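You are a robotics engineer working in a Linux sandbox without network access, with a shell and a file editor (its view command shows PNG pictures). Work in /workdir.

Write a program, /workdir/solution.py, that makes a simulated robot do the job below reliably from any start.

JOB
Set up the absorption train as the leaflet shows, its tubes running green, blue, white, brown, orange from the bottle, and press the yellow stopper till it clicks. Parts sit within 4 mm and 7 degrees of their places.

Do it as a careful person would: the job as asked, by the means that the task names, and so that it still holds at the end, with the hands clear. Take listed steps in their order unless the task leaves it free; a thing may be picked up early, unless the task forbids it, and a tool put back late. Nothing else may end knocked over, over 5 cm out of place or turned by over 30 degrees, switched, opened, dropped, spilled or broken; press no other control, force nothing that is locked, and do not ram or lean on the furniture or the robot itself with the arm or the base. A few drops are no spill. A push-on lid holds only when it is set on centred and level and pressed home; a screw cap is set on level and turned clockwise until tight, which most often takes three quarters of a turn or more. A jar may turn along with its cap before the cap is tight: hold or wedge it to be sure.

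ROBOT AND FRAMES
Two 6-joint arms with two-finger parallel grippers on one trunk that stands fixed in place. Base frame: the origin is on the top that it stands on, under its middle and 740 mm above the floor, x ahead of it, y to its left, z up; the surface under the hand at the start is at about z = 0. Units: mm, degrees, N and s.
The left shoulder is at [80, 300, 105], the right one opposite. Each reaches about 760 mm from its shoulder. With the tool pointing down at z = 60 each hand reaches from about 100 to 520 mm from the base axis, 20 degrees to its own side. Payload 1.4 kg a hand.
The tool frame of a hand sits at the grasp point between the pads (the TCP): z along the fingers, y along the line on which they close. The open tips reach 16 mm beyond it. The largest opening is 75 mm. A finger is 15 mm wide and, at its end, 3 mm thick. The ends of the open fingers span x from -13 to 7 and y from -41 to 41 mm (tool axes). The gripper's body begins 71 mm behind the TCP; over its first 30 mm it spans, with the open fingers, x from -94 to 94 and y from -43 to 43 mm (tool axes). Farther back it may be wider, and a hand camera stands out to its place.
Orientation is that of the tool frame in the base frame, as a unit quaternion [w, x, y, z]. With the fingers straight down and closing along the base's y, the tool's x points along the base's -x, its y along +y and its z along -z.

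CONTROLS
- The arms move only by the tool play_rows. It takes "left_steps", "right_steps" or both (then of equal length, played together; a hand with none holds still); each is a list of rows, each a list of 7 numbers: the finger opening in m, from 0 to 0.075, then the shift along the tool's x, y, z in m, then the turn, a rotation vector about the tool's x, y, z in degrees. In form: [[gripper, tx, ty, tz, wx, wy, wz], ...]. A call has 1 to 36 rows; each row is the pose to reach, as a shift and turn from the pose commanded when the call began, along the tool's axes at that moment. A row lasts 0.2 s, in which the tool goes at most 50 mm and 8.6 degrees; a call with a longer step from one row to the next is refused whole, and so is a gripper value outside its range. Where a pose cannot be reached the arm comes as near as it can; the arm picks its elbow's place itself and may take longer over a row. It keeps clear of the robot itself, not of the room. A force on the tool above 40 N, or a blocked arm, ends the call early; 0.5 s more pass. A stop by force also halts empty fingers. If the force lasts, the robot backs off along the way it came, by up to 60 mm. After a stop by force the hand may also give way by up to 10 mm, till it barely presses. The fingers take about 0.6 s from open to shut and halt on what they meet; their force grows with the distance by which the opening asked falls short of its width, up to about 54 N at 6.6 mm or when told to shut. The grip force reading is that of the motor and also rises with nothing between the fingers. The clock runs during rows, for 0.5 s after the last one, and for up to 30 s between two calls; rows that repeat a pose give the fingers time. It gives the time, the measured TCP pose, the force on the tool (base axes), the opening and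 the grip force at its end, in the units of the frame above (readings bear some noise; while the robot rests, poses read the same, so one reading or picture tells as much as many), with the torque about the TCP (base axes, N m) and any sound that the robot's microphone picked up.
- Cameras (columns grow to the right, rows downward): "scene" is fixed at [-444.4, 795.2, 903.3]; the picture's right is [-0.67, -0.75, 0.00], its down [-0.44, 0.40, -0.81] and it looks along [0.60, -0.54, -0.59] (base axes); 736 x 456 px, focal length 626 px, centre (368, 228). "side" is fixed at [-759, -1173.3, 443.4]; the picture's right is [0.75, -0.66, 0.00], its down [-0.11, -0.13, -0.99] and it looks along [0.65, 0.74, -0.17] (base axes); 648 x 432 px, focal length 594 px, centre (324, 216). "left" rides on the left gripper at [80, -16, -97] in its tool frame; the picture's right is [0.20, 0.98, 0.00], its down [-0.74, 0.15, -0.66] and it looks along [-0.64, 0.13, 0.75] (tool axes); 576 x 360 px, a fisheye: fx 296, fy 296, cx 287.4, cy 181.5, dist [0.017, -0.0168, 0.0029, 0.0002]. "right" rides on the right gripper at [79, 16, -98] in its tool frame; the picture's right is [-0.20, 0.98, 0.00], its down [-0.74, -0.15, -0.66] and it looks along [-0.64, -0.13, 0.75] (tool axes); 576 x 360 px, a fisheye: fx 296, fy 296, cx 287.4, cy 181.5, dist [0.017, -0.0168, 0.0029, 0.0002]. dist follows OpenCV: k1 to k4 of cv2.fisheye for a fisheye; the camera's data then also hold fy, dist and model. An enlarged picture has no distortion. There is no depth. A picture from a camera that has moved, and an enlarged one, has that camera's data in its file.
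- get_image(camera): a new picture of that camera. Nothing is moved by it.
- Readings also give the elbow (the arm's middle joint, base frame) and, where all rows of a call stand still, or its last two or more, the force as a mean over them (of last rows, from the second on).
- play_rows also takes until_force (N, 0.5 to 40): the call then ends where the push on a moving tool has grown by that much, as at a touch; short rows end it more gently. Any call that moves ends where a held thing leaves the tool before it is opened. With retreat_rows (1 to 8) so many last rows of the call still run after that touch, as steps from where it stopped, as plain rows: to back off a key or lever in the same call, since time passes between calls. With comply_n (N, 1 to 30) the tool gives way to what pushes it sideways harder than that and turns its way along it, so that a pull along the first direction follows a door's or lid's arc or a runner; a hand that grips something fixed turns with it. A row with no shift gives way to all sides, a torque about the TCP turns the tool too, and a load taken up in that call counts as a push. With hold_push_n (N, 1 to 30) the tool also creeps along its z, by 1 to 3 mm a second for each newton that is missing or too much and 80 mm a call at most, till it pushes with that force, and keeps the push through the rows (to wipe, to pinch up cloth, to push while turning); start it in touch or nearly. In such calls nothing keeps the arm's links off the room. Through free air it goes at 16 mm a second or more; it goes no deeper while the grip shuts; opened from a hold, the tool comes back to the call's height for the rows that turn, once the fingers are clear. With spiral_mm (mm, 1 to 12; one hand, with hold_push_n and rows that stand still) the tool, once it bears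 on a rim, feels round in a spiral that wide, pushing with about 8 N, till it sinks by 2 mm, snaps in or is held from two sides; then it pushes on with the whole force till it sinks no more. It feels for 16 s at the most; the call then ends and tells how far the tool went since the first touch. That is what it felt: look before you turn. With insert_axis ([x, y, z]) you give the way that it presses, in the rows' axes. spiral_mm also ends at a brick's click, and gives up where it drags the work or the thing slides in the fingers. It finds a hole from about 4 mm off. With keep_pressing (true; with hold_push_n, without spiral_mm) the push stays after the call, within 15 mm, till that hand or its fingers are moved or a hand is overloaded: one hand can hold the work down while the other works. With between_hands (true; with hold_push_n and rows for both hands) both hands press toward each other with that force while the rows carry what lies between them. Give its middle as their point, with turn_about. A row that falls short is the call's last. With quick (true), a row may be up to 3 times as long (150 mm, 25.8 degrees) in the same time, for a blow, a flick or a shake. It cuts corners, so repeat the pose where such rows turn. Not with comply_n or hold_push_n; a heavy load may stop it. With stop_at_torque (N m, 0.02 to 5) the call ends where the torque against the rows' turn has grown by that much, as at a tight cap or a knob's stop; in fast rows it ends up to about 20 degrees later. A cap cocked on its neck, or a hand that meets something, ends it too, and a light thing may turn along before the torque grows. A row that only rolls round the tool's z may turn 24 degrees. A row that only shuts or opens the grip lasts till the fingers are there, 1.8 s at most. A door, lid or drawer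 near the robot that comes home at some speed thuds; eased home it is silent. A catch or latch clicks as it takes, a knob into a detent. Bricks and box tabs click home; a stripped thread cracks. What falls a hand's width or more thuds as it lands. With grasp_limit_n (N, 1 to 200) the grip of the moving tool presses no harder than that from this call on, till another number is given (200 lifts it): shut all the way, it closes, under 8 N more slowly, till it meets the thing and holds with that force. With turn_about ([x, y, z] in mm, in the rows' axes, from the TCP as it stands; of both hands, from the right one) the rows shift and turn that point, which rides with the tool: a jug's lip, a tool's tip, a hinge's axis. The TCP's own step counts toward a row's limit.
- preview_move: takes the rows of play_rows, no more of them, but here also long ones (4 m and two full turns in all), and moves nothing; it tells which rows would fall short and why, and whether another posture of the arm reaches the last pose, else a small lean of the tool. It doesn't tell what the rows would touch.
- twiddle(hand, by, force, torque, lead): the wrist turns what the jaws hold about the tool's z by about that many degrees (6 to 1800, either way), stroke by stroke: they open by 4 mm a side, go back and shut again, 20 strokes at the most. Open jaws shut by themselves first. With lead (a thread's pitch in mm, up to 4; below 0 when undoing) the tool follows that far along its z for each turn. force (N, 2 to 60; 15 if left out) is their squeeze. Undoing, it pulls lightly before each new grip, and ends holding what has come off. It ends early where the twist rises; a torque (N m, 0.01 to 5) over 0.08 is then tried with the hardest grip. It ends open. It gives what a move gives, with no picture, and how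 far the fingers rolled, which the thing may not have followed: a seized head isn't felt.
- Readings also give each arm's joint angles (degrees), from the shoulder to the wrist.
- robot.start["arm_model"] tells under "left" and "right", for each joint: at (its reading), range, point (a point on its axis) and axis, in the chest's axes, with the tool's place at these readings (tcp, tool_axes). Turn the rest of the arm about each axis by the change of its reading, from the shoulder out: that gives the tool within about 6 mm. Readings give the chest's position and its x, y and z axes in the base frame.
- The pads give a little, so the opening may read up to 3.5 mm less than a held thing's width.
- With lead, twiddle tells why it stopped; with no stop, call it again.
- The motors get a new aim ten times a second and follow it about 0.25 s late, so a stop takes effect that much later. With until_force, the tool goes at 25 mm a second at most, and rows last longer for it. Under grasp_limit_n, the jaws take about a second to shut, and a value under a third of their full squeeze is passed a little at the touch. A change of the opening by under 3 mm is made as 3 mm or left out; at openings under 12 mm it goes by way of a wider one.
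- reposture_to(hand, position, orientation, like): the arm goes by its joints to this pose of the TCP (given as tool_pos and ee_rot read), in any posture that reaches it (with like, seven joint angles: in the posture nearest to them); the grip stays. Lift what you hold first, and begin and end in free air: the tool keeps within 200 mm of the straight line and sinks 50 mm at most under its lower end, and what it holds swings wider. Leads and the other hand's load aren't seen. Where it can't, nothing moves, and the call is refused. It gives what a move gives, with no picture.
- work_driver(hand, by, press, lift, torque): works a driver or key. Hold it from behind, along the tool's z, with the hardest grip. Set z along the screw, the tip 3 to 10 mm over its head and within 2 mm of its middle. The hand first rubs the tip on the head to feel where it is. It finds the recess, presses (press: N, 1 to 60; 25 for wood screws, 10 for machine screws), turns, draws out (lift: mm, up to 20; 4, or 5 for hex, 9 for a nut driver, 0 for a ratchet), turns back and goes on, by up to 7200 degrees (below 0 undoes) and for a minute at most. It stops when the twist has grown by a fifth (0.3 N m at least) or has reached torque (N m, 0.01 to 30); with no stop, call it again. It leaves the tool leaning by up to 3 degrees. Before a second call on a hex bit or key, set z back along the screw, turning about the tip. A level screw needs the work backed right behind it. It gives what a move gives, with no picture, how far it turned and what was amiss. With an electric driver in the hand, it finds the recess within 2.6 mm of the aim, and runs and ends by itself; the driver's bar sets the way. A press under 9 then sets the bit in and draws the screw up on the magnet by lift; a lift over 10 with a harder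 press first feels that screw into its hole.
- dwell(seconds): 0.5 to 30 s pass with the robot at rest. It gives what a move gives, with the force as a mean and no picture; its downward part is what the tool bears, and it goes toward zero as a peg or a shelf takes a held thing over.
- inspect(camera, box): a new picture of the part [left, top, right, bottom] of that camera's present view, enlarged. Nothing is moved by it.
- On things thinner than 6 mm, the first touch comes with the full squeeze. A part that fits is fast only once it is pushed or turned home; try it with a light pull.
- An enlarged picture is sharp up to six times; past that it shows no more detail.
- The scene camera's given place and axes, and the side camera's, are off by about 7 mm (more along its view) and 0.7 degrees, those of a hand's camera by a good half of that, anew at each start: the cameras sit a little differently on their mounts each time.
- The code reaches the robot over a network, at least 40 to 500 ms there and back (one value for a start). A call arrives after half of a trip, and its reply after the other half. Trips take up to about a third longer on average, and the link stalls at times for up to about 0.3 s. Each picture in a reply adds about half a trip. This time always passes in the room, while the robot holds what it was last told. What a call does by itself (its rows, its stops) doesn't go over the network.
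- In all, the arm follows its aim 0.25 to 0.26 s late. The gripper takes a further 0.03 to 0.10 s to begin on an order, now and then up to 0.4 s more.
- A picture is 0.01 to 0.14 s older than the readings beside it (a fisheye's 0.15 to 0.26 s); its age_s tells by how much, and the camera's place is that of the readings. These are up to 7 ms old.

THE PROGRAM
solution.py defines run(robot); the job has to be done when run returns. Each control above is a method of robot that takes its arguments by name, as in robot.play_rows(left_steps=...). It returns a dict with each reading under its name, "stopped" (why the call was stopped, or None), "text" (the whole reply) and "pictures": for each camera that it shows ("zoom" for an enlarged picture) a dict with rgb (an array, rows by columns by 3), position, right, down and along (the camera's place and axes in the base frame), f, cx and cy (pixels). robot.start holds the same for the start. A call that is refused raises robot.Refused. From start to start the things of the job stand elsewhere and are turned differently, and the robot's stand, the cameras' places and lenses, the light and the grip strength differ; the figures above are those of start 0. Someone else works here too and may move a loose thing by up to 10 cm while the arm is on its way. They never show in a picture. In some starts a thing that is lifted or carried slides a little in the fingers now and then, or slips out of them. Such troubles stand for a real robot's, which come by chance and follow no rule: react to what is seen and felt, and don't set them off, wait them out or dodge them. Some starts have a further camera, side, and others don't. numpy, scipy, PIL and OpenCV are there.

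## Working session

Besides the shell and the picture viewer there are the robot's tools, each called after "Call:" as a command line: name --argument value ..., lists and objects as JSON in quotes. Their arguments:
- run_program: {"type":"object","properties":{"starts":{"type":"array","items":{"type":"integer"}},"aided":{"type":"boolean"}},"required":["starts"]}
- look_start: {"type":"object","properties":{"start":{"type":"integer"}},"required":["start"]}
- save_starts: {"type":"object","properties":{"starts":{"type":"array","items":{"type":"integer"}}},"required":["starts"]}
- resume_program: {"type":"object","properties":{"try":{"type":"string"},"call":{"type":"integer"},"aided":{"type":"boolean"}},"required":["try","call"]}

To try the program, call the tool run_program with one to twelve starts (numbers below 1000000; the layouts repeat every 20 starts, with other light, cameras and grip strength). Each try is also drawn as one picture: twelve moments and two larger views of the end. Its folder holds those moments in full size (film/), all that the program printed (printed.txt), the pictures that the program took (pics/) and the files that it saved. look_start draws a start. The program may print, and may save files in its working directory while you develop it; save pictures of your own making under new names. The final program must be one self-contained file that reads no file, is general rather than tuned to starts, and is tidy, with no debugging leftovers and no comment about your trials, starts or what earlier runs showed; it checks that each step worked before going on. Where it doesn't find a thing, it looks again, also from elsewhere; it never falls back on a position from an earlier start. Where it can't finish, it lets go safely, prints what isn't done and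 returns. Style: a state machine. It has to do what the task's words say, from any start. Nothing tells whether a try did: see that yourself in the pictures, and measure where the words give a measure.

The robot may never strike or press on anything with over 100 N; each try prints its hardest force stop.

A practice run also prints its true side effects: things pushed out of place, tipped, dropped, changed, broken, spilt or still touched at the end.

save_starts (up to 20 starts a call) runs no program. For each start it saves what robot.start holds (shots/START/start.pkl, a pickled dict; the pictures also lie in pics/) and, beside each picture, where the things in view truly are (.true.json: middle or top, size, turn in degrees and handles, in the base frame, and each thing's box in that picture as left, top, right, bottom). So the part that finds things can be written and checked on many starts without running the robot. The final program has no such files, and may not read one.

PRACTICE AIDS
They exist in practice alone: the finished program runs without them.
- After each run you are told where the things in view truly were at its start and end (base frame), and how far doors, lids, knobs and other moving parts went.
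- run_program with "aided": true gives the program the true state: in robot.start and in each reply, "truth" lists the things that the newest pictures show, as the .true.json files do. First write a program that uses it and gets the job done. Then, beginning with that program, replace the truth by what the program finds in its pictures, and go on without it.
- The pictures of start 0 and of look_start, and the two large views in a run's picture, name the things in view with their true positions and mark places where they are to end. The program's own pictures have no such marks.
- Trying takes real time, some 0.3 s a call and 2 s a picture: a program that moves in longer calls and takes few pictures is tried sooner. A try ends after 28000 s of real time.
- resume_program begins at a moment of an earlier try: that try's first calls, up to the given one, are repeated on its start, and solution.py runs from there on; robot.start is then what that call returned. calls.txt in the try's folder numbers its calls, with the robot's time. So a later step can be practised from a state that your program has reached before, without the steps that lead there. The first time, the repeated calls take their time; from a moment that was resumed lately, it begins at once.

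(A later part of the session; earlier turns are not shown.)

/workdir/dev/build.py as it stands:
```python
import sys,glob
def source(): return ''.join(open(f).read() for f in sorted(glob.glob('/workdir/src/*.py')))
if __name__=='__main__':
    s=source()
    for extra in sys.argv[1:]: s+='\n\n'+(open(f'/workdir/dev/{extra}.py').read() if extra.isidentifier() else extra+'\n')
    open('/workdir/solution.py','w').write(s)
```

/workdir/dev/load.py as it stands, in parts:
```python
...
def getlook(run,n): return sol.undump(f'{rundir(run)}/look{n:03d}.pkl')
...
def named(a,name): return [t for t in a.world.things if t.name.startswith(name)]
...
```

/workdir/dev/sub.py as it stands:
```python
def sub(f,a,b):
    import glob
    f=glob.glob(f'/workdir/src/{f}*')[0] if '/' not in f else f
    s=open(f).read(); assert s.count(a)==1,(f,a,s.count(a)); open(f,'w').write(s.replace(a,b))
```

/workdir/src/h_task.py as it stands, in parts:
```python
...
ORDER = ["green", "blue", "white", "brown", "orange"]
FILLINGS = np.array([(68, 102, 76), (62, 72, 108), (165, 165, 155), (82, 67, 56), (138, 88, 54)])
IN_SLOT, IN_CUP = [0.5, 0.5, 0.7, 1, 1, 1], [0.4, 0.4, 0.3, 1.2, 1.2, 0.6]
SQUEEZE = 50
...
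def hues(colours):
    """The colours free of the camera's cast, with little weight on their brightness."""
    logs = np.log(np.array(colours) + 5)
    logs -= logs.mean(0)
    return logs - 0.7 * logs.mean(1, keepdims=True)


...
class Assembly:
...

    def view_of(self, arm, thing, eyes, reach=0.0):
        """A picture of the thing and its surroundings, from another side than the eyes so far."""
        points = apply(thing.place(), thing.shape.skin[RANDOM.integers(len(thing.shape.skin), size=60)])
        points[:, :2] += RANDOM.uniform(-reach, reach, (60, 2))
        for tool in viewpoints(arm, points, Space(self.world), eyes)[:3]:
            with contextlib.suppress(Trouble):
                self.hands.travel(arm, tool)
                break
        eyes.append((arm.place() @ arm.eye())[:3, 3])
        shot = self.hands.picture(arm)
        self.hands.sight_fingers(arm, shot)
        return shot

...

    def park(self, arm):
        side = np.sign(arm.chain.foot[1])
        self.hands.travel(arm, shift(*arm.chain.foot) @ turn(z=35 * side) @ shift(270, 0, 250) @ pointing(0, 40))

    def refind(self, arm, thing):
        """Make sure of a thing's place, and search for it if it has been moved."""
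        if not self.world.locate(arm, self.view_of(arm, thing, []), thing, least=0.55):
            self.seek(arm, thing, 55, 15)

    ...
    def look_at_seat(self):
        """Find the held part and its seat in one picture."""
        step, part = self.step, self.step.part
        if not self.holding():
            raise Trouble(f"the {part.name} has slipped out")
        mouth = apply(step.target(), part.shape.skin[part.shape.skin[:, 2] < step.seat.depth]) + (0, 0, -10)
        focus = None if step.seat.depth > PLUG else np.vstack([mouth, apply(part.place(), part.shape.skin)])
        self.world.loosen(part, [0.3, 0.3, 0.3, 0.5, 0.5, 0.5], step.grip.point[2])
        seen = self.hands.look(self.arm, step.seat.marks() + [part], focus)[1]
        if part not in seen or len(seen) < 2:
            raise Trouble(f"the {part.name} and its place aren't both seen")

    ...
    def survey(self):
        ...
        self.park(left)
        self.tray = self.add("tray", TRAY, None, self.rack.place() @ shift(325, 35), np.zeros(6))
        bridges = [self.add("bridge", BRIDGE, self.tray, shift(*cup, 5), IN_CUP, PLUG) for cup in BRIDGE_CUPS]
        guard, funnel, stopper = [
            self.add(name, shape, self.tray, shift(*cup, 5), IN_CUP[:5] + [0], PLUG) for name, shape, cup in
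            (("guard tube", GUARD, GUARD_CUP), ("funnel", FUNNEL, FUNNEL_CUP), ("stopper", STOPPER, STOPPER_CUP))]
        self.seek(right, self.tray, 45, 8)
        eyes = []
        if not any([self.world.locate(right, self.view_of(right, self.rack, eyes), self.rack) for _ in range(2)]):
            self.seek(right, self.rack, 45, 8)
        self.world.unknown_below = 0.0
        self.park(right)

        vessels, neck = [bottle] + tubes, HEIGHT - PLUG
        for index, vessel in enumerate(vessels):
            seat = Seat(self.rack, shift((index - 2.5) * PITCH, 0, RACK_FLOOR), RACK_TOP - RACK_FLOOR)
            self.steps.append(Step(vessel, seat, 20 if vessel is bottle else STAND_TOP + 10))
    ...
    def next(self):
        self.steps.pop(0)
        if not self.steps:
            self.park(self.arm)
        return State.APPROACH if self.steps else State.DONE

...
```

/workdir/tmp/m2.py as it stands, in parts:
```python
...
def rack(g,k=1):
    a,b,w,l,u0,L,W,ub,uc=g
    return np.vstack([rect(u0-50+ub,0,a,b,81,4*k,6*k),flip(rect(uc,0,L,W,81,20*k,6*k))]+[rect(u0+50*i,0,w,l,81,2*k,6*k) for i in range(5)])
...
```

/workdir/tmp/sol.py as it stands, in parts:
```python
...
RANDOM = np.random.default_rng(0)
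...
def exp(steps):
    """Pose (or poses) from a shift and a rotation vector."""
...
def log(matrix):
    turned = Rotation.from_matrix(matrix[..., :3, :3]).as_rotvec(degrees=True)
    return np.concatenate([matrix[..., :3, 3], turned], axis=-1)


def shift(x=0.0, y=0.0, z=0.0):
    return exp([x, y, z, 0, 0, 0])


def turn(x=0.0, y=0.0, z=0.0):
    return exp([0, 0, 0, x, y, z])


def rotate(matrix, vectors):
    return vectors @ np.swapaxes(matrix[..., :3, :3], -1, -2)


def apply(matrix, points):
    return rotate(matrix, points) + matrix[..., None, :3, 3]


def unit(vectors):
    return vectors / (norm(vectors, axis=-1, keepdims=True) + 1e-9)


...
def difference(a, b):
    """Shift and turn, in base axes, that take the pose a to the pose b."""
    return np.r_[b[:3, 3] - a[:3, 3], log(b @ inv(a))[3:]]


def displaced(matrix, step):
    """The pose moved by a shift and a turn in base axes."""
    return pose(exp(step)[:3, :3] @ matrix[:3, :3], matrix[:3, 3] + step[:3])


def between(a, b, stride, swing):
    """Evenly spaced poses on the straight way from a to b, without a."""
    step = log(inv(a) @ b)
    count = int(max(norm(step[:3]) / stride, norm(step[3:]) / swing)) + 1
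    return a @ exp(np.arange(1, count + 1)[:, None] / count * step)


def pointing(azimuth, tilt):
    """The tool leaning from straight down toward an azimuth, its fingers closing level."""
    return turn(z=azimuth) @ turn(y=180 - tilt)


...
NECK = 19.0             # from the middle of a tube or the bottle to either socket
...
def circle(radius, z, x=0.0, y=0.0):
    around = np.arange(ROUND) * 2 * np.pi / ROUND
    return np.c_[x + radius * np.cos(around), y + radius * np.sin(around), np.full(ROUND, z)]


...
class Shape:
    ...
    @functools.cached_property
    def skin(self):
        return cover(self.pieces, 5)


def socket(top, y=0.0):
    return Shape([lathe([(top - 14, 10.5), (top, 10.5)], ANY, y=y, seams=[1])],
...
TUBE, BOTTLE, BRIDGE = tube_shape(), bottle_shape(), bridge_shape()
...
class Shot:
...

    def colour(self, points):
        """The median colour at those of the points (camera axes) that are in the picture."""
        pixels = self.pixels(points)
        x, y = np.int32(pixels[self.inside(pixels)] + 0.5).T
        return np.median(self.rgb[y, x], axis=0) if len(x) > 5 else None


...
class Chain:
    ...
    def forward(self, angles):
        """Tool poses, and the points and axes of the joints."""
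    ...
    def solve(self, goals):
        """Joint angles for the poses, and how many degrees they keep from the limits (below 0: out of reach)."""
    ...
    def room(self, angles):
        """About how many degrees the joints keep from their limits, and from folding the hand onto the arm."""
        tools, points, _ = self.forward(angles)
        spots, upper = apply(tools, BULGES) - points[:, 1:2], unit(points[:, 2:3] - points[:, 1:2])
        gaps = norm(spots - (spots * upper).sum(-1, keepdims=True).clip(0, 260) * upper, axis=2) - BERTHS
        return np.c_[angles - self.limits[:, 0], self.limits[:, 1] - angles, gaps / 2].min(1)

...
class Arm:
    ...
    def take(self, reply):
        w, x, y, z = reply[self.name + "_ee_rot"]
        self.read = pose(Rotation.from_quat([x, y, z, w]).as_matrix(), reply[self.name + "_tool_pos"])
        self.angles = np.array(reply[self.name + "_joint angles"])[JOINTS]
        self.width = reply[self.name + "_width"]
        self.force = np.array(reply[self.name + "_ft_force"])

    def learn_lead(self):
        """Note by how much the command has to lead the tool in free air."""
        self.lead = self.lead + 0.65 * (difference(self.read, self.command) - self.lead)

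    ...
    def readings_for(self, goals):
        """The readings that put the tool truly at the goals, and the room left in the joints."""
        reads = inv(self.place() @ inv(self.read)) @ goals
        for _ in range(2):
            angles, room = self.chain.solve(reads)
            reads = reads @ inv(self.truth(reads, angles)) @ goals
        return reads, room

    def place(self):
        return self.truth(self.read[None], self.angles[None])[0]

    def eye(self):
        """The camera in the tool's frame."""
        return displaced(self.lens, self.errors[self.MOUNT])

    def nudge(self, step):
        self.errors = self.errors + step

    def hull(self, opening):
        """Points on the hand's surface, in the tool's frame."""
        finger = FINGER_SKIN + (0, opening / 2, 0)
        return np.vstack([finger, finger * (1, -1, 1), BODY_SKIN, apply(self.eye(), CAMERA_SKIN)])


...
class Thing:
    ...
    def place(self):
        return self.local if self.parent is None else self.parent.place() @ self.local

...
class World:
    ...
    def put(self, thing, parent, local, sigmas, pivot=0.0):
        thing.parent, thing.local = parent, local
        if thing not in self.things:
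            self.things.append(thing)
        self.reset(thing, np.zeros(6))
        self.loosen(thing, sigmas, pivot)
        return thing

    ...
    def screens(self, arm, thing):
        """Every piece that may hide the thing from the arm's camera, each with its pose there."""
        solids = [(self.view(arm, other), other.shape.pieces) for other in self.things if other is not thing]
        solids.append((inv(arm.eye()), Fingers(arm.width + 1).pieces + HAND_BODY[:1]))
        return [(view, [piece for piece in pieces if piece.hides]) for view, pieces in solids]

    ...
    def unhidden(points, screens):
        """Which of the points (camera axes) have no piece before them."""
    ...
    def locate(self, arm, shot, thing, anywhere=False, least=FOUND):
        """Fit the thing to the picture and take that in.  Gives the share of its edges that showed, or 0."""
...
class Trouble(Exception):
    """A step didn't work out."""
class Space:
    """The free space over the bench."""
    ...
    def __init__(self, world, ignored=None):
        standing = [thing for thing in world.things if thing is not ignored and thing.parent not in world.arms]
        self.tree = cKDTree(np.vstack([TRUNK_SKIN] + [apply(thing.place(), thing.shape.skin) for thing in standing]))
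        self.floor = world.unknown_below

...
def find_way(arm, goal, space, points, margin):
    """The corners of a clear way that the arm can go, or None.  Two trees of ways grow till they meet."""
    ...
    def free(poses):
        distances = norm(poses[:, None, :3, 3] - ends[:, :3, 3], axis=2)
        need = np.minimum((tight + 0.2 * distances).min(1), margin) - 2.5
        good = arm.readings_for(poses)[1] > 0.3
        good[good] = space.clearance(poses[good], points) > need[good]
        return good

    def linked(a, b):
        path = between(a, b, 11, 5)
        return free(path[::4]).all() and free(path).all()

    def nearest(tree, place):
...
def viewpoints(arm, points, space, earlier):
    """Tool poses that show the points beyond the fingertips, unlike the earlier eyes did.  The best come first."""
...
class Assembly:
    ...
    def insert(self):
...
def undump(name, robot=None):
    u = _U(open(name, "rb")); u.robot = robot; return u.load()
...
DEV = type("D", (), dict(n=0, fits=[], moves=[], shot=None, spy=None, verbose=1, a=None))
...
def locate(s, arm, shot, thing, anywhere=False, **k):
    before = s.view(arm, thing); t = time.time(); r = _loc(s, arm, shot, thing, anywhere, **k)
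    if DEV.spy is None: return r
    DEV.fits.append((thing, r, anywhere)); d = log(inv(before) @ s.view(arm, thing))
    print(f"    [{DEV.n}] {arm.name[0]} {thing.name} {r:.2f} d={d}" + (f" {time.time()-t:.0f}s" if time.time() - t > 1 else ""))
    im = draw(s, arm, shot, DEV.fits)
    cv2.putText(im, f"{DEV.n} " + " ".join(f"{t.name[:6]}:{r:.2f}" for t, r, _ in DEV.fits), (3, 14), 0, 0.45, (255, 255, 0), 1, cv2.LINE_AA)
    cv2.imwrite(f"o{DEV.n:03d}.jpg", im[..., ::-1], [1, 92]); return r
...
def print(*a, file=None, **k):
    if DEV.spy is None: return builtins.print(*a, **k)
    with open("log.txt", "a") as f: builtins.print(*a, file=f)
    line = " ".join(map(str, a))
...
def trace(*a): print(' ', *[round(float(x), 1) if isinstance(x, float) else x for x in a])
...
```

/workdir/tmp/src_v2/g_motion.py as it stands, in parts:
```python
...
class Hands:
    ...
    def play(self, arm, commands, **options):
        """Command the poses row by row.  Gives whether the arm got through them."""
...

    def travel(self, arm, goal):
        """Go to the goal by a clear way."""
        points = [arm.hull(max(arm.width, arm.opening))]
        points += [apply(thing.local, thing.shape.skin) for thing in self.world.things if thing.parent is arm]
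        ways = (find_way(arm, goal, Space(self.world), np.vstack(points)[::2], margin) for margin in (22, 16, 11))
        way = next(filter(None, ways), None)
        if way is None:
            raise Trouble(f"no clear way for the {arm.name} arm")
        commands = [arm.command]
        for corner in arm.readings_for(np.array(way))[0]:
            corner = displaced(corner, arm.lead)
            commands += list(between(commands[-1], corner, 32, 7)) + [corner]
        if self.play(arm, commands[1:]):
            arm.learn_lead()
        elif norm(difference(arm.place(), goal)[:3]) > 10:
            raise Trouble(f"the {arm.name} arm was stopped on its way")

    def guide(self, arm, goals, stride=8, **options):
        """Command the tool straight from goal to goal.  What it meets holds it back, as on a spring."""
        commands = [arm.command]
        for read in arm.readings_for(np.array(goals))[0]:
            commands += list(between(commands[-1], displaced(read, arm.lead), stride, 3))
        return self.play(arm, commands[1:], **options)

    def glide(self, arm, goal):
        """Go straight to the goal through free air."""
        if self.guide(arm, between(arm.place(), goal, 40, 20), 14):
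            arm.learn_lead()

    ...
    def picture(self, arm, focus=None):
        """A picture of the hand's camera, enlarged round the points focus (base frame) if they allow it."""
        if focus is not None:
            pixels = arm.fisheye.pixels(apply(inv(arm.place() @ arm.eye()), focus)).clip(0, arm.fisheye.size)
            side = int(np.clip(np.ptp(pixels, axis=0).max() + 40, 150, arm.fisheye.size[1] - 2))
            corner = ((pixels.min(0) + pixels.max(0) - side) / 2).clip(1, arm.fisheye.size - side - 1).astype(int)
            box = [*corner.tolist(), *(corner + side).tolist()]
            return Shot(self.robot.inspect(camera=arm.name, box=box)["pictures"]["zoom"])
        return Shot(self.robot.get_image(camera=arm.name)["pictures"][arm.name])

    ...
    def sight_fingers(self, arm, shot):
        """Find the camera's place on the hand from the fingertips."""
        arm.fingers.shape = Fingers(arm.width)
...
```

View /workdir/tmp/a.png

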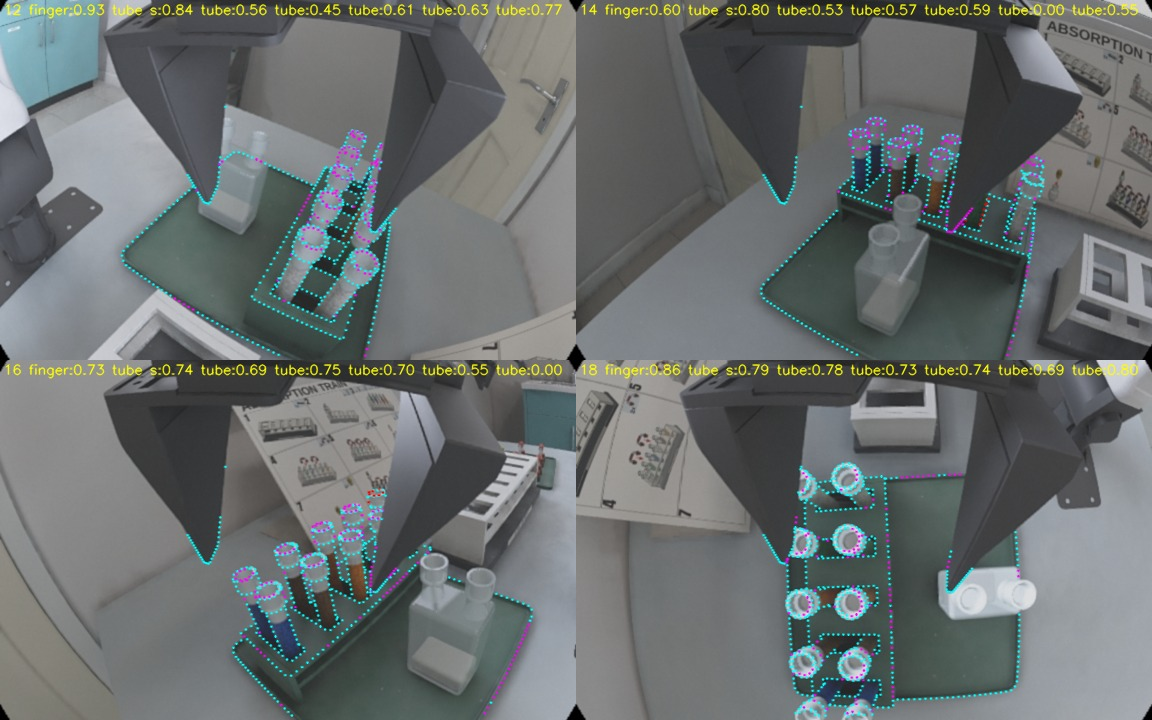

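```bash
cd /workdir; cat > tmp/t.py <<'E'
import sys; sys.path.insert(0,'/workdir/dev')
from load import *
a,arm,shot=getlook('27.8',16)
print(arm.angles, arm.chain.solve(arm.read[None]), arm.chain.room(arm.angles[None]))
side=1; goal=shift(*arm.chain.foot) @ turn(z=35 * side) @ shift(270, 0, 250) @ pointing(0, 40)
way=find_way(arm,goal,Space(a.world),arm.hull(75)[::2],22)
p=arm.place()
for c in way:
    P=between(p,c,32,7); q,r=arm.chain.solve(arm.readings_for(P)[0]); print(np.c_[q,r].round()[::2]); p=c
a,arm,shot=getlook('27.8',14); print(arm.angles)
E
python3 tmp/t.py; tail -3 runs/027_start8/calls.txt
```

```text
[  50.2  -40.6  137.7   31.9   70.2 -106.9] (array([[  50.22,  -40.64,  137.6 ,   31.92,   70.19, -106.84]]), array([11.16])) [11.1]
[[  50.  -45.  140.   31.   72. -101.   17.]
 [  48.  -53.  143.   30.   77.  -89.   29.]
 [  47.  -59.  145.   31.   84.  -78.   29.]
 [  45.  -64.  145.   33.   90.  -68.   24.]
 [  42.  -66.  144.   35.   95.  -58.   22.]
 [  36.  -67.  142.   38.   97.  -49.   21.]
 [  26.  -66.  139.   40.   96.  -42.   22.]
 [  13.  -63.  135.   43.   93.  -35.   25.]
 [   0.  -58.  131.   45.   89.  -29.   30.]
 [ -11.  -52.  126.   48.   86.  -24.   36.]
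 [ -20.  -45.  120.   51.   86.  -18.   37.]
 [ -27.  -36.  113.   55.   87.  -11.   33.]
 [ -33.  -27.  104.   61.   88.   -5.   27.]]
[65.2 -4.8 87.5 82.  93.9 16.5]
15 30.9 s play_rows
16 31.1 s get_image
17 32.7 s play_rows
```

```bash
cd /workdir; cat > dev/exp.py <<'E'
def experiment(a):
    a0,arm,shot=undump('/workdir/runs/027_start8/look016.pkl',DEV.spy); H=a0.hands; DEV.a=a0
    goal=shift(*arm.chain.foot) @ turn(z=35) @ shift(270, 0, 250) @ pointing(0, 40)
    P=between(arm.command,arm.readings_for(goal[None])[0][0],32,7)
    steps=log(inv(arm.command)@P)/(1000,1000,1000,1,1,1)
    r=H.robot.preview_move(left_steps=np.c_[np.full(len(P),0.075),steps].tolist()); builtins.print(r['text'])
    for k in range(6):
      for s in (1,-1):
        d=np.zeros(6); d[k]=s*(25 if k<3 else 8)
        steps=log(inv(arm.command)@displaced(arm.command,d))/(1000,1000,1000,1,1,1)
        builtins.print(d,H.robot.preview_move(left_steps=[np.r_[0.075,steps].tolist()])['text'][:110])
    builtins.print(arm.read,arm.chain.forward(arm.angles[None])[1],(arm.read@arm.lens)[:3,3])
E
python3 dev/build.py tail exp
```

```text
(no output)
```

Call:
resume_program --try "runs/027_start8" --call 16

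```text
start 8: the program ran to its end; ended at 31 s after 0 calls; force stops 0; side effects: none; picture: runs/028_start8/film.png
truly, at the start (base frame, mm): absorption rack middle [213.0, -35.0, 41.0], turned -86.0 degrees; two-necked bottle middle [186.0, 289.0, 64.0], turned -91.0 degrees; green absorption tube middle [305.0, 240.0, 63.0], turned -89.0 degrees; blue absorption tube middle [301.0, 378.0, 63.0], turned -88.0 degrees; white absorption tube middle [307.0, 194.0, 63.0], turned -88.0 degrees; brown absorption tube middle [303.0, 332.0, 63.0], turned -88.0 degrees; orange absorption tube middle [302.0, 286.0, 63.0], turned -88.0 degrees; glass bridge middle [170.0, -302.0, 30.0], turned -90.0 degrees; glass bridge middle [170.0, -418.0, 30.0], turned -90.0 degrees; glass bridge middle [230.0, -302.0, 30.0], turned -90.0 degrees; glass bridge middle [230.0, -418.0, 30.0], turned -90.0 degrees; glass bridge middle [290.0, -302.0, 30.0], turned -90.0 degrees; guard tube middle [350.0, -410.0, 49.0], turned -90.0 degrees; dropping funnel middle [350.0, -310.0, 57.0], turned -90.0 degrees; funnel stopper middle [290.0, -418.0, 21.0], turned 90.0 degrees; absorption tube tray middle [253.0, 285.0, 27.0], turned -88.0 degrees
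truly, at the end (base frame, mm): absorption rack middle [213.0, -35.0, 41.0], turned -86.0 degrees; two-necked bottle middle [186.0, 289.0, 64.0], turned -91.0 degrees; green absorption tube middle [305.0, 240.0, 63.0], turned -89.0 degrees; blue absorption tube middle [301.0, 378.0, 63.0], turned -88.0 degrees; white absorption tube middle [307.0, 194.0, 63.0], turned -88.0 degrees; brown absorption tube middle [303.0, 332.0, 63.0], turned -88.0 degrees; orange absorption tube middle [302.0, 286.0, 63.0], turned -88.0 degrees; glass bridge middle [170.0, -302.0, 30.0], turned -90.0 degrees; glass bridge middle [170.0, -418.0, 30.0], turned -90.0 degrees; glass bridge middle [230.0, -302.0, 30.0], turned -90.0 degrees; glass bridge middle [230.0, -418.0, 30.0], turned -90.0 degrees; glass bridge middle [290.0, -302.0, 30.0], turned -90.0 degrees; guard tube middle [350.0, -410.0, 49.0], turned -90.0 degrees; dropping funnel middle [350.0, -310.0, 57.0], turned -90.0 degrees; funnel stopper middle [290.0, -418.0, 21.0], turned 90.0 degrees; bridge tray middle [255.0, -360.0, 9.0], turned -90.0 degrees
Traceback (most recent call last):
  File "solution.py", line 1545, in run
    a = Assembly(spy)
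  File "solution.py", line 1124, in __init__
    self.hands = Hands(robot)
                 ~~~~~^^^^^^^
  File "solution.py", line 962, in __init__
    self.left, self.right = Arm(robot.start, "left"), Arm(robot.start, "right")
                                                      ~~~^^^^^^^^^^^^^^^^^^^^^^
  File "solution.py", line 560, in __init__
    self.fisheye = Shot(start["pictures"][side])
                        ~~~~~~~~~~~~~~~~~^^^^^^
KeyError: 'right'

[0] real 0.53315744
```

```bash
cd /workdir; sed -i "1i RESUME='/workdir/runs/027_start8/state000.pkl'" dev/exp.py; python3 dev/build.py tail exp
```

```text
(no output)
```

Call:
resume_program --try "runs/027_start8" --call 16

```text
start 8: the program ran to its end; ended at 35 s after 13 calls; force stops 0; side effects: none; picture: runs/029_start8/film.png
truly, at the start (base frame, mm): absorption rack middle [213.0, -35.0, 41.0], turned -86.0 degrees; two-necked bottle middle [186.0, 289.0, 64.0], turned -91.0 degrees; green absorption tube middle [305.0, 240.0, 63.0], turned -89.0 degrees; blue absorption tube middle [301.0, 378.0, 63.0], turned -88.0 degrees; white absorption tube middle [307.0, 194.0, 63.0], turned -88.0 degrees; brown absorption tube middle [303.0, 332.0, 63.0], turned -88.0 degrees; orange absorption tube middle [302.0, 286.0, 63.0], turned -88.0 degrees; glass bridge middle [170.0, -302.0, 30.0], turned -90.0 degrees; glass bridge middle [170.0, -418.0, 30.0], turned -90.0 degrees; glass bridge middle [230.0, -302.0, 30.0], turned -90.0 degrees; glass bridge middle [230.0, -418.0, 30.0], turned -90.0 degrees; glass bridge middle [290.0, -302.0, 30.0], turned -90.0 degrees; guard tube middle [350.0, -410.0, 49.0], turned -90.0 degrees; dropping funnel middle [350.0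, -310.0, 57.0], turned -90.0 degrees; funnel stopper middle [290.0, -418.0, 21.0], turned 90.0 degrees; absorption tube tray middle [253.0, 285.0, 27.0], turned -88.0 degrees
truly, at the end (base frame, mm): absorption rack middle [213.0, -35.0, 41.0], turned -86.0 degrees; two-necked bottle middle [186.0, 289.0, 64.0], turned -91.0 degrees; green absorption tube middle [305.0, 240.0, 63.0], turned -89.0 degrees; blue absorption tube middle [301.0, 378.0, 63.0], turned -88.0 degrees; white absorption tube middle [307.0, 194.0, 63.0], turned -88.0 degrees; brown absorption tube middle [303.0, 332.0, 63.0], turned -88.0 degrees; orange absorption tube middle [302.0, 286.0, 63.0], turned -88.0 degrees; glass bridge middle [170.0, -302.0, 30.0], turned -90.0 degrees; glass bridge middle [170.0, -418.0, 30.0], turned -90.0 degrees; glass bridge middle [230.0, -302.0, 30.0], turned -90.0 degrees; glass bridge middle [230.0, -418.0, 30.0], turned -90.0 degrees; glass bridge middle [290.0, -302.0, 30.0], turned -90.0 degrees; guard tube middle [350.0, -410.0, 49.0], turned -90.0 degrees; dropping funnel middle [350.0, -310.0, 57.0], turned -90.0 degrees; funnel stopper middle [290.0, -418.0, 21.0], turned 90.0 degrees; bridge tray middle [255.0, -360.0, 9.0], turned -90.0 degrees
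left hand would fall short: row 2, 3, 4, 5, 6, 7, 8, 9, 10, 11, 12, 13, 14, 15, 16, 17, 18, 19, 20, 21, 22, 23, 24, 25, 26 (row 2: joint 6 at its end (1 is at the shoulder); short by 18.0 mm and 8.0 degrees; another posture of the arm reaches the last pose)
[25.  0.  0.  0.  0.  0.] every row is in reach
[-25.   0.   0.   0.   0.   0.] every row is in reach
[ 0. 25.  0.  0.  0.  0.] every row is in reach
[  0. -25.   0.   0.   0.   0.] every row is in reach
[ 0.  0. 25.  0.  0.  0.] every row is in reach
[  0.   0. -25.   0.   0.   0.] every row is in reach
[0. 0. 0. 8. 0. 0.] every row is in reach
[ 0.  0.  0. -8.  0.  0.] every row is in reach
[0. 0. 0. 0. 8. 0.] every row is in reach
[ 0.  0.  0.  0. -8.  0.] every row is in reach
[0. 0. 0. 0. 0. 8.] every row is in reach
[ 0.  0.  0.  0.  0. -8.] every row is in reach
[[  1.    0.1   0.2 237.3]
 [  0.2  -0.6  -0.8  61. ]
 [  0.    0.8  -0.6 191.3]
 [  0.    0.    0.    1. ]] [[[ 60.1 300.   63.9]
  [ 72.8 284.6 104.8]
  [-37.1 416.6 305.2]
  [123.3 224.1 334.5]
  [176.  160.9 318.6]
  [167.4 152.5 267. ]]] [290.8 166.3 239.1]
[13] real 0.51940591
```

```bash
cd /workdir; cat > tmp/ed.py <<'E'
import sys; sys.path.insert(0,'/workdir/dev')
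from sub import sub
sub('a_','''def between(a, b, stride, swing):
    """Evenly spaced poses on the straight way from a to b, without a."""
    step = log(inv(a) @ b)
    count = int(max(norm(step[:3]) / stride, norm(step[3:]) / swing)) + 1
    return a @ exp(np.arange(1, count + 1)[:, None] / count * step)
''','''def between(a, b, stride, swing, ease=0):
    """Poses on the straight way from a to b, without a; ease more of them make the ends gentle."""
    step = log(inv(a) @ b)
    count = int(max(norm(step[:3]) / stride, norm(step[3:]) / swing)) + 1
    done = (np.arange(1, count + ease + 1)[:, None] - np.arange(ease + 1)).clip(0, count)
    return a @ exp(done.mean(1, keepdims=True) / count * step)
''')
sub('f_','''        return free(path[::4]).all() and free(path).all()
''','''        return norm(difference(a, b)[3:]) < 150 and free(path[::4]).all() and free(path).all()
''')
s=open('/workdir/src/g_motion.py').read()
i=s.index('    def travel(');j=s.index('    def guide(')
s=s[:i]+'''    def rest(self, arm):
        """Wait till the arm has stopped swinging."""
        for _ in range(4):
            before = arm.read
            arm.take(self.robot.dwell(seconds=0.5))
            if norm(difference(before, arm.read)[:3]) < 1:
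                return

    def travel(self, arm, goal):
        """Go to the goal by a clear way."""
        points = [arm.hull(max(arm.width, arm.opening))]
        points += [apply(thing.local, thing.shape.skin) for thing in self.world.things if thing.parent is arm]
        ways = (find_way(arm, goal, Space(self.world), np.vstack(points)[::2], margin) for margin in (22, 16, 11))
        way = next(filter(None, ways), None)
        if way is None:
            raise Trouble(f"no clear way for the {arm.name} arm")
        commands = [arm.command]
        for corner in arm.readings_for(np.array(way))[0]:
            commands += list(between(commands[-1], displaced(corner, arm.lead), 32, 7, ease=2))
        if self.play(arm, commands[1:] + commands[-1:]):
            arm.learn_lead()
        elif norm(difference(arm.place(), goal)[:3]) > 10:
            raise Trouble(f"the {arm.name} arm was stopped on its way")

'''+s[j:]
s=s.replace('''        if self.guide(arm, between(arm.place(), goal, 40, 20), 14):
''','''        if self.guide(arm, between(arm.place(), goal, 14, 2.5, ease=2), 20):
''')
s=s.replace('''if they allow it."""
''','''if they allow it."""
        self.rest(arm)
''')
open('/workdir/src/g_motion.py','w').write(s)

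s=open('/workdir/src/h_task.py').read()
i=s.index('    def view_of(');j=s.index('    def park(')
s=s[:i]+'''    def view_of(self, arm, points, eyes):
        """A picture of the points, from another side than the eyes so far."""
        points = points[RANDOM.integers(len(points), size=60)]
        for tool in viewpoints(arm, points, Space(self.world), eyes)[:3]:
            with contextlib.suppress(Trouble):
                self.hands.travel(arm, tool)
                break
        eyes.append((arm.place() @ arm.eye())[:3, 3])
        shot = self.hands.picture(arm)
        self.hands.sight_fingers(arm, shot)
        return shot

    def seek(self, arm, thing, reach, turned):
        """Search for a thing round the place where it is thought to be, till two views agree on it."""
        parent, local, eyes = thing.parent, thing.local, []
        for grown in (1, 1, 1.3, 1.5, 1.5):
            self.world.put(thing, parent, local, np.array([reach, reach, 0, 0, 0, turned]) * grown)
            around = thing.skin() + RANDOM.uniform(-1, 1, thing.shape.skin.shape) * (1, 1, 0) * reach * grown
            if (self.world.locate(arm, self.view_of(arm, around, eyes), thing, anywhere=True)
                    and self.world.locate(arm, self.view_of(arm, thing.skin(), eyes), thing)):
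                return
        self.world.put(thing, parent, local, [reach, reach, 0, 0, 0, turned])
        raise Trouble(f"the {thing.name} wasn't found")

    def filling_colours(self, arm, shot, tube):
        """The colours at those points of a tube's filling that face the camera and aren't hidden."""
        view = self.world.view(arm, tube)
        points, outward = apply(view, FILLING), rotate(view, unit(FILLING - FILLING_AXES))
        points = points[(unit(points) * outward).sum(1) < -0.6]
        return shot.colours(points[self.world.unhidden(points, self.world.screens(arm, tube))])

    def name_tubes(self, tubes):
        """Tell the tubes by the colours of their fillings."""
        arm, samples, eyes = self.left, {tube: [] for tube in tubes}, []
        for _ in range(8):
            wanted = [tube for tube in tubes if len(samples[tube]) < 40] or tubes
            shot = self.view_of(arm, np.vstack([apply(tube.place(), FILLING) for tube in wanted]), eyes)
            self.world.locate(arm, shot, self.stand)
            for tube in tubes:
                if self.world.locate(arm, shot, tube):
                    samples[tube] += list(self.filling_colours(arm, shot, tube))
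            trace([(len(samples[tube]), samples[tube] and np.median(samples[tube], axis=0)) for tube in tubes])
            if min(map(len, samples.values())) >= 40:
                found = hues([np.median(samples[tube], axis=0) for tube in tubes])
                (miss, order), (next_miss, _) = sorted((norm(found[list(order)] - hues(FILLINGS)), order)
                                                       for order in itertools.permutations(range(5)))[:2]
                trace("order", order, miss * 10, next_miss * 10)
                if miss < 0.6 * next_miss:
                    for colour, index in zip(ORDER, order):
                        tubes[index].name = colour + " tube"
                    return [tubes[index] for index in order]
        raise Trouble("the tubes' colours couldn't be told")

'''+s[j:]
s=s.replace("self.view_of(right, self.rack, eyes)","self.view_of(right, self.rack.skin(), eyes)").replace("self.view_of(arm, thing, [])","self.view_of(arm, thing.skin(), [])")
s=s.replace("apply(part.place(), part.shape.skin)","part.skin()")
s=s.replace('''IN_SLOT, IN_CUP =''','''FILLING = np.vstack([circle(7, z, y=y) for y in (-NECK, NECK) for z in range(58, 88, 4)])
FILLING_AXES = FILLING * (0, 0, 1) + np.sign(FILLING) * (0, NECK, 0)
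IN_SLOT, IN_CUP =''')
open('/workdir/src/h_task.py','w').write(s)
sub('e_','''    def nudge(self, step):
        self.local''','''    def skin(self):
        return apply(self.place(), self.shape.skin)

    def nudge(self, step):
        self.local''')
sub('f_','[apply(thing.place(), thing.shape.skin) for thing in standing]','[thing.skin() for thing in standing]')
sub('c_','''    def colour(self, points):
        """The median colour at those of the points (camera axes) that are in the picture."""
''','''    def colours(self, points):
        """The colours at those of the points (camera axes) that are in the picture."""
''')
sub('c_','''        return np.median(self.rgb[y, x], axis=0) if len(x) > 5 else None
''','''        return self.rgb[y, x]
''')
E
python3 tmp/ed.py; cat > tmp/t.py <<'E'
import sys; sys.path.insert(0,'/workdir/dev')
from load import *
for r in ('27.7','27.1','27.9','27.8','22.2','22.6'):
  for n in (10,12,14,16,18):
    try: a,arm,shot=getlook(r,n)
    except Exception as e: continue
    tubes=[t for t in a.world.things if t.shape is TUBE]
    if arm is not a.left or hasattr(a,'rack') or not named(a,'bottle') or n<11: continue
    a.world.locate(arm,shot,a.stand); out=[]
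    for t in tubes:
        if a.world.locate(arm,shot,t):
            c=a.filling_colours(arm,shot,t); out.append(f"{len(c)}:{np.median(c,0).astype(int) if len(c) else ''}")
        else: out.append('-')
    print(r,n,*out)
E
python3 tmp/t.py
```

```text
27.7 12 6:[42 48 68] 10:[53 48 43] 11:[76 55 43] 13:[45 59 52] 13:[130 131 132]
27.7 14 126:[37 43 65] 117:[46 41 38] 115:[81 56 38] - 123:[ 98 100  99]
27.7 16 95:[45 56 86] 113:[57 49 44] 110:[86 59 42] 3:[59 68 64] -
27.7 18 0: 0: 0: 0: 0:
27.1 12 69:[47 56 80] 93:[60 55 51] 117:[87 66 49] 72:[51 75 62] 88:[112 117 114]
27.9 12 122:[53 61 85] 107:[62 54 49] 125:[106  72  49] 116:[58 83 65] 123:[134 134 127]
27.8 12 86:[ 62  75 107] 100:[72 63 57] 61:[130  89  58] 47:[67 95 73] 56:[127 128 120]
22.2 12 - 113:[55 49 45] 127:[83 59 44] 123:[49 66 54] 120:[ 98 102  97]
22.2 14 52:[47 55 75] 57:[63 56 49] 64:[87 63 47] 59:[51 72 58] 56:[139 141 137]
22.6 12 100:[52 63 88] 90:[68 61 53] 54:[99 69 49] 54:[50 75 60] 83:[115 118 112]
```

```bash
cd /workdir; python3 dev/build.py tail; python3 -c "import solution"
```

```text
(no output)
```

Call:
run_program --starts '[8,9,10,11,5]'

```text
start 8: the program ran to its end; ended at 94 s after 47 calls; force stops 0; side effects: none; picture: runs/030_start8/film.png
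truly, at the start (base frame, mm): absorption rack middle [213.0, -35.0, 41.0], turned -86.0 degrees; two-necked bottle middle [186.0, 289.0, 64.0], turned -91.0 degrees; green absorption tube middle [305.0, 240.0, 63.0], turned -89.0 degrees; blue absorption tube middle [301.0, 378.0, 63.0], turned -88.0 degrees; white absorption tube middle [307.0, 194.0, 63.0], turned -88.0 degrees; brown absorption tube middle [303.0, 332.0, 63.0], turned -88.0 degrees; orange absorption tube middle [302.0, 286.0, 63.0], turned -88.0 degrees; glass bridge middle [170.0, -302.0, 30.0], turned -90.0 degrees; glass bridge middle [170.0, -418.0, 30.0], turned -90.0 degrees; glass bridge middle [230.0, -302.0, 30.0], turned -90.0 degrees; glass bridge middle [230.0, -418.0, 30.0], turned -90.0 degrees; glass bridge middle [290.0, -302.0, 30.0], turned -90.0 degrees; guard tube middle [350.0, -410.0, 49.0], turned -90.0 degrees; dropping funnel middle [350.0, -310.0, 57.0], turned -90.0 degrees; funnel stopper middle [290.0, -418.0, 21.0], turned 90.0 degrees; absorption tube tray middle [253.0, 285.0, 27.0], turned -88.0 degrees
truly, at the end (base frame, mm): absorption rack middle [213.0, -35.0, 41.0], turned -86.0 degrees; two-necked bottle middle [186.0, 289.0, 64.0], turned -91.0 degrees; green absorption tube middle [305.0, 240.0, 63.0], turned -89.0 degrees; blue absorption tube middle [301.0, 378.0, 63.0], turned -88.0 degrees; white absorption tube middle [307.0, 194.0, 63.0], turned -88.0 degrees; brown absorption tube middle [303.0, 332.0, 63.0], turned -88.0 degrees; orange absorption tube middle [302.0, 286.0, 63.0], turned -88.0 degrees; glass bridge middle [170.0, -302.0, 30.0], turned -90.0 degrees; glass bridge middle [170.0, -418.0, 30.0], turned -90.0 degrees; glass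 bridge middle [230.0, -302.0, 30.0], turned -90.0 degrees; glass bridge middle [230.0, -418.0, 30.0], turned -90.0 degrees; glass bridge middle [290.0, -302.0, 30.0], turned -90.0 degrees; guard tube middle [350.0, -410.0, 49.0], turned -90.0 degrees; dropping funnel middle [350.0, -310.0, 57.0], turned -90.0 degrees; funnel stopper middle [290.0, -418.0, 21.0], turned 90.0 degrees; absorption tube tray middle [253.0, 285.0, 27.0], turned -88.0 degrees
[47] survey: the tubes' colours couldn't be told
[47] Not done: 
[47] real 20.82643743

start 9: the program ran to its end; ended at 766 s after 527 calls; force stops 0; side effects: none; picture: runs/030_start9/film.png
truly, at the start (base frame, mm): absorption rack middle [314.0, 145.0, 41.0], turned -91.0 degrees; two-necked bottle middle [261.0, 494.0, 64.0], turned -90.0 degrees; green absorption tube middle [382.0, 448.0, 63.0], turned -90.0 degrees; blue absorption tube middle [382.0, 586.0, 63.0], turned -90.0 degrees; white absorption tube middle [381.0, 402.0, 63.0], turned -90.0 degrees; brown absorption tube middle [382.0, 540.0, 63.0], turned -90.0 degrees; orange absorption tube middle [382.0, 494.0, 63.0], turned -90.0 degrees; glass bridge middle [269.0, -106.0, 30.0], turned -92.0 degrees; glass bridge middle [265.0, -222.0, 30.0], turned -92.0 degrees; glass bridge middle [329.0, -109.0, 30.0], turned -92.0 degrees; glass bridge middle [325.0, -225.0, 30.0], turned -92.0 degrees; glass bridge middle [389.0, -111.0, 30.0], turned -92.0 degrees; guard tube middle [445.0, -221.0, 49.0], turned -92.0 degrees; dropping funnel middle [449.0, -121.0, 57.0], turned -92.0 degrees; funnel stopper middle [385.0, -227.0, 21.0], turned 88.0 degrees; bridge tray middle [352.0, -167.0, 9.0], turned -92.0 degrees
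truly, at the end (base frame, mm): absorption rack middle [314.0, 145.0, 41.0], turned -91.0 degrees; two-necked bottle middle [316.0, 270.0, 77.0], turned -91.0 degrees; green absorption tube middle [315.0, 220.0, 76.0], turned -91.0 degrees; blue absorption tube middle [314.0, 170.0, 76.0], turned -91.0 degrees; white absorption tube middle [314.0, 120.0, 76.0], turned -90.0 degrees; brown absorption tube middle [313.0, 70.0, 76.0], turned -91.0 degrees; orange absorption tube middle [313.0, 21.0, 76.0], turned -91.0 degrees; glass bridge middle [297.0, 246.0, 150.0], turned -90.0 degrees; glass bridge middle [335.0, 195.0, 150.0], turned -91.0 degrees; glass bridge middle [295.0, 146.0, 150.0], turned -91.0 degrees; glass bridge middle [333.0, 95.0, 150.0], turned -91.0 degrees; glass bridge middle [294.0, 47.0, 150.0], turned -90.0 degrees; guard tube middle [333.0, 22.0, 169.0], turned -90.0 degrees; dropping funnel middle [335.0, 270.0, 177.0], turned -91.0 degrees; funnel stopper middle [335.0, 270.0, 233.0], turned 89.0 degrees; absorption tube tray middle [331.0, 494.0, 27.0], turned -90.0 degrees
[69] insert: the bottle doesn't go in
[520] PRESS {'heard': 'snap'}
[527] real 104.577636813

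start 10: the program ran to its end; ended at 378 s after 252 calls; force stops 0; side effects: at bridge1 is still touched; picture: runs/030_start10/film.png
truly, at the start (base frame, mm): absorption rack middle [313.0, 59.0, 41.0], turned -86.0 degrees; two-necked bottle middle [284.0, 371.0, 64.0], turned -87.0 degrees; green absorption tube middle [408.0, 331.0, 63.0], turned -87.0 degrees; blue absorption tube middle [401.0, 468.0, 63.0], turned -87.0 degrees; white absorption tube middle [410.0, 285.0, 63.0], turned -87.0 degrees; brown absorption tube middle [403.0, 422.0, 63.0], turned -87.0 degrees; orange absorption tube middle [406.0, 376.0, 63.0], turned -87.0 degrees; glass bridge middle [270.0, -202.0, 30.0], turned -90.0 degrees; glass bridge middle [270.0, -318.0, 30.0], turned -90.0 degrees; glass bridge middle [330.0, -202.0, 30.0], turned -90.0 degrees; glass bridge middle [330.0, -318.0, 30.0], turned -90.0 degrees; glass bridge middle [390.0, -202.0, 30.0], turned -90.0 degrees; guard tube middle [450.0, -310.0, 49.0], turned -90.0 degrees; dropping funnel middle [450.0, -210.0, 57.0], turned -90.0 degrees; funnel stopper middle [390.0, -318.0, 21.0], turned 90.0 degrees; bridge tray middle [355.0, -260.0, 9.0], turned -90.0 degrees
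truly, at the end (base frame, mm): absorption rack middle [313.0, 59.0, 41.0], turned -86.0 degrees; two-necked bottle middle [303.0, 184.0, 77.0], turned -86.0 degrees; green absorption tube middle [307.0, 134.0, 76.0], turned -86.0 degrees; blue absorption tube middle [311.0, 84.0, 76.0], turned -86.0 degrees; white absorption tube middle [315.0, 34.0, 76.0], turned -86.0 degrees; brown absorption tube middle [319.0, -16.0, 76.0], turned -85.0 degrees; orange absorption tube middle [322.0, -66.0, 76.0], turned -86.0 degrees; glass bridge middle [270.0, -202.0, 30.0], turned -90.0 degrees; glass bridge middle [272.0, -318.0, 58.0], turned -90.0 degrees; glass bridge middle [330.0, -202.0, 30.0], turned -90.0 degrees; glass bridge middle [330.0, -318.0, 30.0], turned -90.0 degrees; glass bridge middle [390.0, -202.0, 30.0], turned -90.0 degrees; guard tube middle [450.0, -310.0, 49.0], turned -90.0 degrees; dropping funnel middle [450.0, -210.0, 57.0], turned -90.0 degrees; funnel stopper middle [390.0, -318.0, 21.0], turned 90.0 degrees; bridge tray middle [355.0, -260.0, 9.0], turned -90.0 degrees
[156] insert: the white tube doesn't go home
[252] carry: no clear way for the right arm
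[252] carry: no clear way for the right arm
[252] carry: no clear way for the right arm
[252] carry: no clear way for the right arm
[252] carry: no clear way for the right arm
[252] carry: no clear way for the right arm
[252] carry: no clear way for the right arm
[252] carry: no clear way for the right arm
[252] Not done: bridge, bridge, bridge, bridge, bridge, guard tube, funnel, stopper, stopper
[252] real 133.433032483

start 11: the program ran to its end; ended at 715 s after 497 calls; force stops 0; side effects: none; picture: runs/030_start11/film.png
truly, at the start (base frame, mm): absorption rack middle [256.0, 162.0, 41.0], turned -86.0 degrees; two-necked bottle middle [235.0, 480.0, 64.0], turned -90.0 degrees; green absorption tube middle [356.0, 434.0, 63.0], turned -90.0 degrees; blue absorption tube middle [356.0, 572.0, 63.0], turned -90.0 degrees; white absorption tube middle [356.0, 388.0, 63.0], turned -90.0 degrees; brown absorption tube middle [356.0, 526.0, 63.0], turned -90.0 degrees; orange absorption tube middle [356.0, 480.0, 63.0], turned -90.0 degrees; glass bridge middle [220.0, -102.0, 30.0], turned -90.0 degrees; glass bridge middle [220.0, -218.0, 30.0], turned -90.0 degrees; glass bridge middle [280.0, -102.0, 30.0], turned -90.0 degrees; glass bridge middle [280.0, -218.0, 30.0], turned -90.0 degrees; glass bridge middle [340.0, -102.0, 30.0], turned -90.0 degrees; guard tube middle [400.0, -210.0, 49.0], turned -90.0 degrees; dropping funnel middle [400.0, -110.0, 57.0], turned -90.0 degrees; funnel stopper middle [340.0, -218.0, 21.0], turned 90.0 degrees; absorption tube tray middle [305.0, 480.0, 27.0], turned -90.0 degrees
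truly, at the end (base frame, mm): absorption rack middle [256.0, 162.0, 41.0], turned -86.0 degrees; two-necked bottle middle [247.0, 287.0, 77.0], turned -86.0 degrees; green absorption tube middle [250.0, 236.0, 76.0], turned -86.0 degrees; blue absorption tube middle [254.0, 187.0, 76.0], turned -86.0 degrees; white absorption tube middle [258.0, 137.0, 76.0], turned -86.0 degrees; brown absorption tube middle [261.0, 87.0, 76.0], turned -86.0 degrees; orange absorption tube middle [266.0, 37.0, 76.0], turned -86.0 degrees; glass bridge middle [230.0, 260.0, 150.0], turned -86.0 degrees; glass bridge middle [270.0, 213.0, 150.0], turned -87.0 degrees; glass bridge middle [235.0, 160.0, 150.0], turned -85.0 degrees; glass bridge middle [278.0, 113.0, 151.0], turned -86.0 degrees; glass bridge middle [244.0, 61.0, 150.0], turned -84.0 degrees; guard tube middle [285.0, 40.0, 169.0], turned -88.0 degrees; dropping funnel middle [266.0, 288.0, 177.0], turned -87.0 degrees; funnel stopper middle [266.0, 288.0, 233.0], turned 90.0 degrees; absorption tube tray middle [305.0, 480.0, 27.0], turned -90.0 degrees
[490] PRESS {'heard': 'snap'}
[497] real 91.832613848

start 5: the program ran to its end; ended at 72 s after 39 calls; force stops 0; side effects: none; picture: runs/030_start5/film.png
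truly, at the start (base frame, mm): absorption rack middle [252.0, 16.0, 41.0], turned -92.0 degrees; two-necked bottle middle [231.0, 332.0, 64.0], turned -90.0 degrees; green absorption tube middle [352.0, 286.0, 63.0], turned -90.0 degrees; blue absorption tube middle [353.0, 424.0, 63.0], turned -90.0 degrees; white absorption tube middle [352.0, 240.0, 63.0], turned -90.0 degrees; brown absorption tube middle [353.0, 377.0, 63.0], turned -90.0 degrees; orange absorption tube middle [352.0, 332.0, 63.0], turned -90.0 degrees; glass bridge middle [220.0, -252.0, 30.0], turned -90.0 degrees; glass bridge middle [220.0, -368.0, 30.0], turned -90.0 degrees; glass bridge middle [280.0, -252.0, 30.0], turned -90.0 degrees; glass bridge middle [280.0, -368.0, 30.0], turned -90.0 degrees; glass bridge middle [340.0, -252.0, 30.0], turned -90.0 degrees; guard tube middle [400.0, -360.0, 49.0], turned -90.0 degrees; dropping funnel middle [400.0, -260.0, 57.0], turned -90.0 degrees; funnel stopper middle [340.0, -368.0, 21.0], turned 90.0 degrees; absorption tube tray middle [301.0, 332.0, 27.0], turned -90.0 degrees
truly, at the end (base frame, mm): absorption rack middle [252.0, 16.0, 41.0], turned -92.0 degrees; two-necked bottle middle [231.0, 332.0, 64.0], turned -90.0 degrees; green absorption tube middle [352.0, 286.0, 63.0], turned -90.0 degrees; blue absorption tube middle [353.0, 424.0, 63.0], turned -90.0 degrees; white absorption tube middle [352.0, 240.0, 63.0], turned -90.0 degrees; brown absorption tube middle [353.0, 377.0, 63.0], turned -90.0 degrees; orange absorption tube middle [352.0, 332.0, 63.0], turned -90.0 degrees; glass bridge middle [220.0, -252.0, 30.0], turned -90.0 degrees; glass bridge middle [220.0, -368.0, 30.0], turned -90.0 degrees; glass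 bridge middle [280.0, -252.0, 30.0], turned -90.0 degrees; glass bridge middle [280.0, -368.0, 30.0], turned -90.0 degrees; glass bridge middle [340.0, -252.0, 30.0], turned -90.0 degrees; guard tube middle [400.0, -360.0, 49.0], turned -90.0 degrees; dropping funnel middle [400.0, -260.0, 57.0], turned -90.0 degrees; funnel stopper middle [340.0, -368.0, 21.0], turned 90.0 degrees; bridge tray middle [305.0, -310.0, 9.0], turned -90.0 degrees
[39] survey: no clear way for the right arm
[39] Not done: 
[39] real 27.30037749
```

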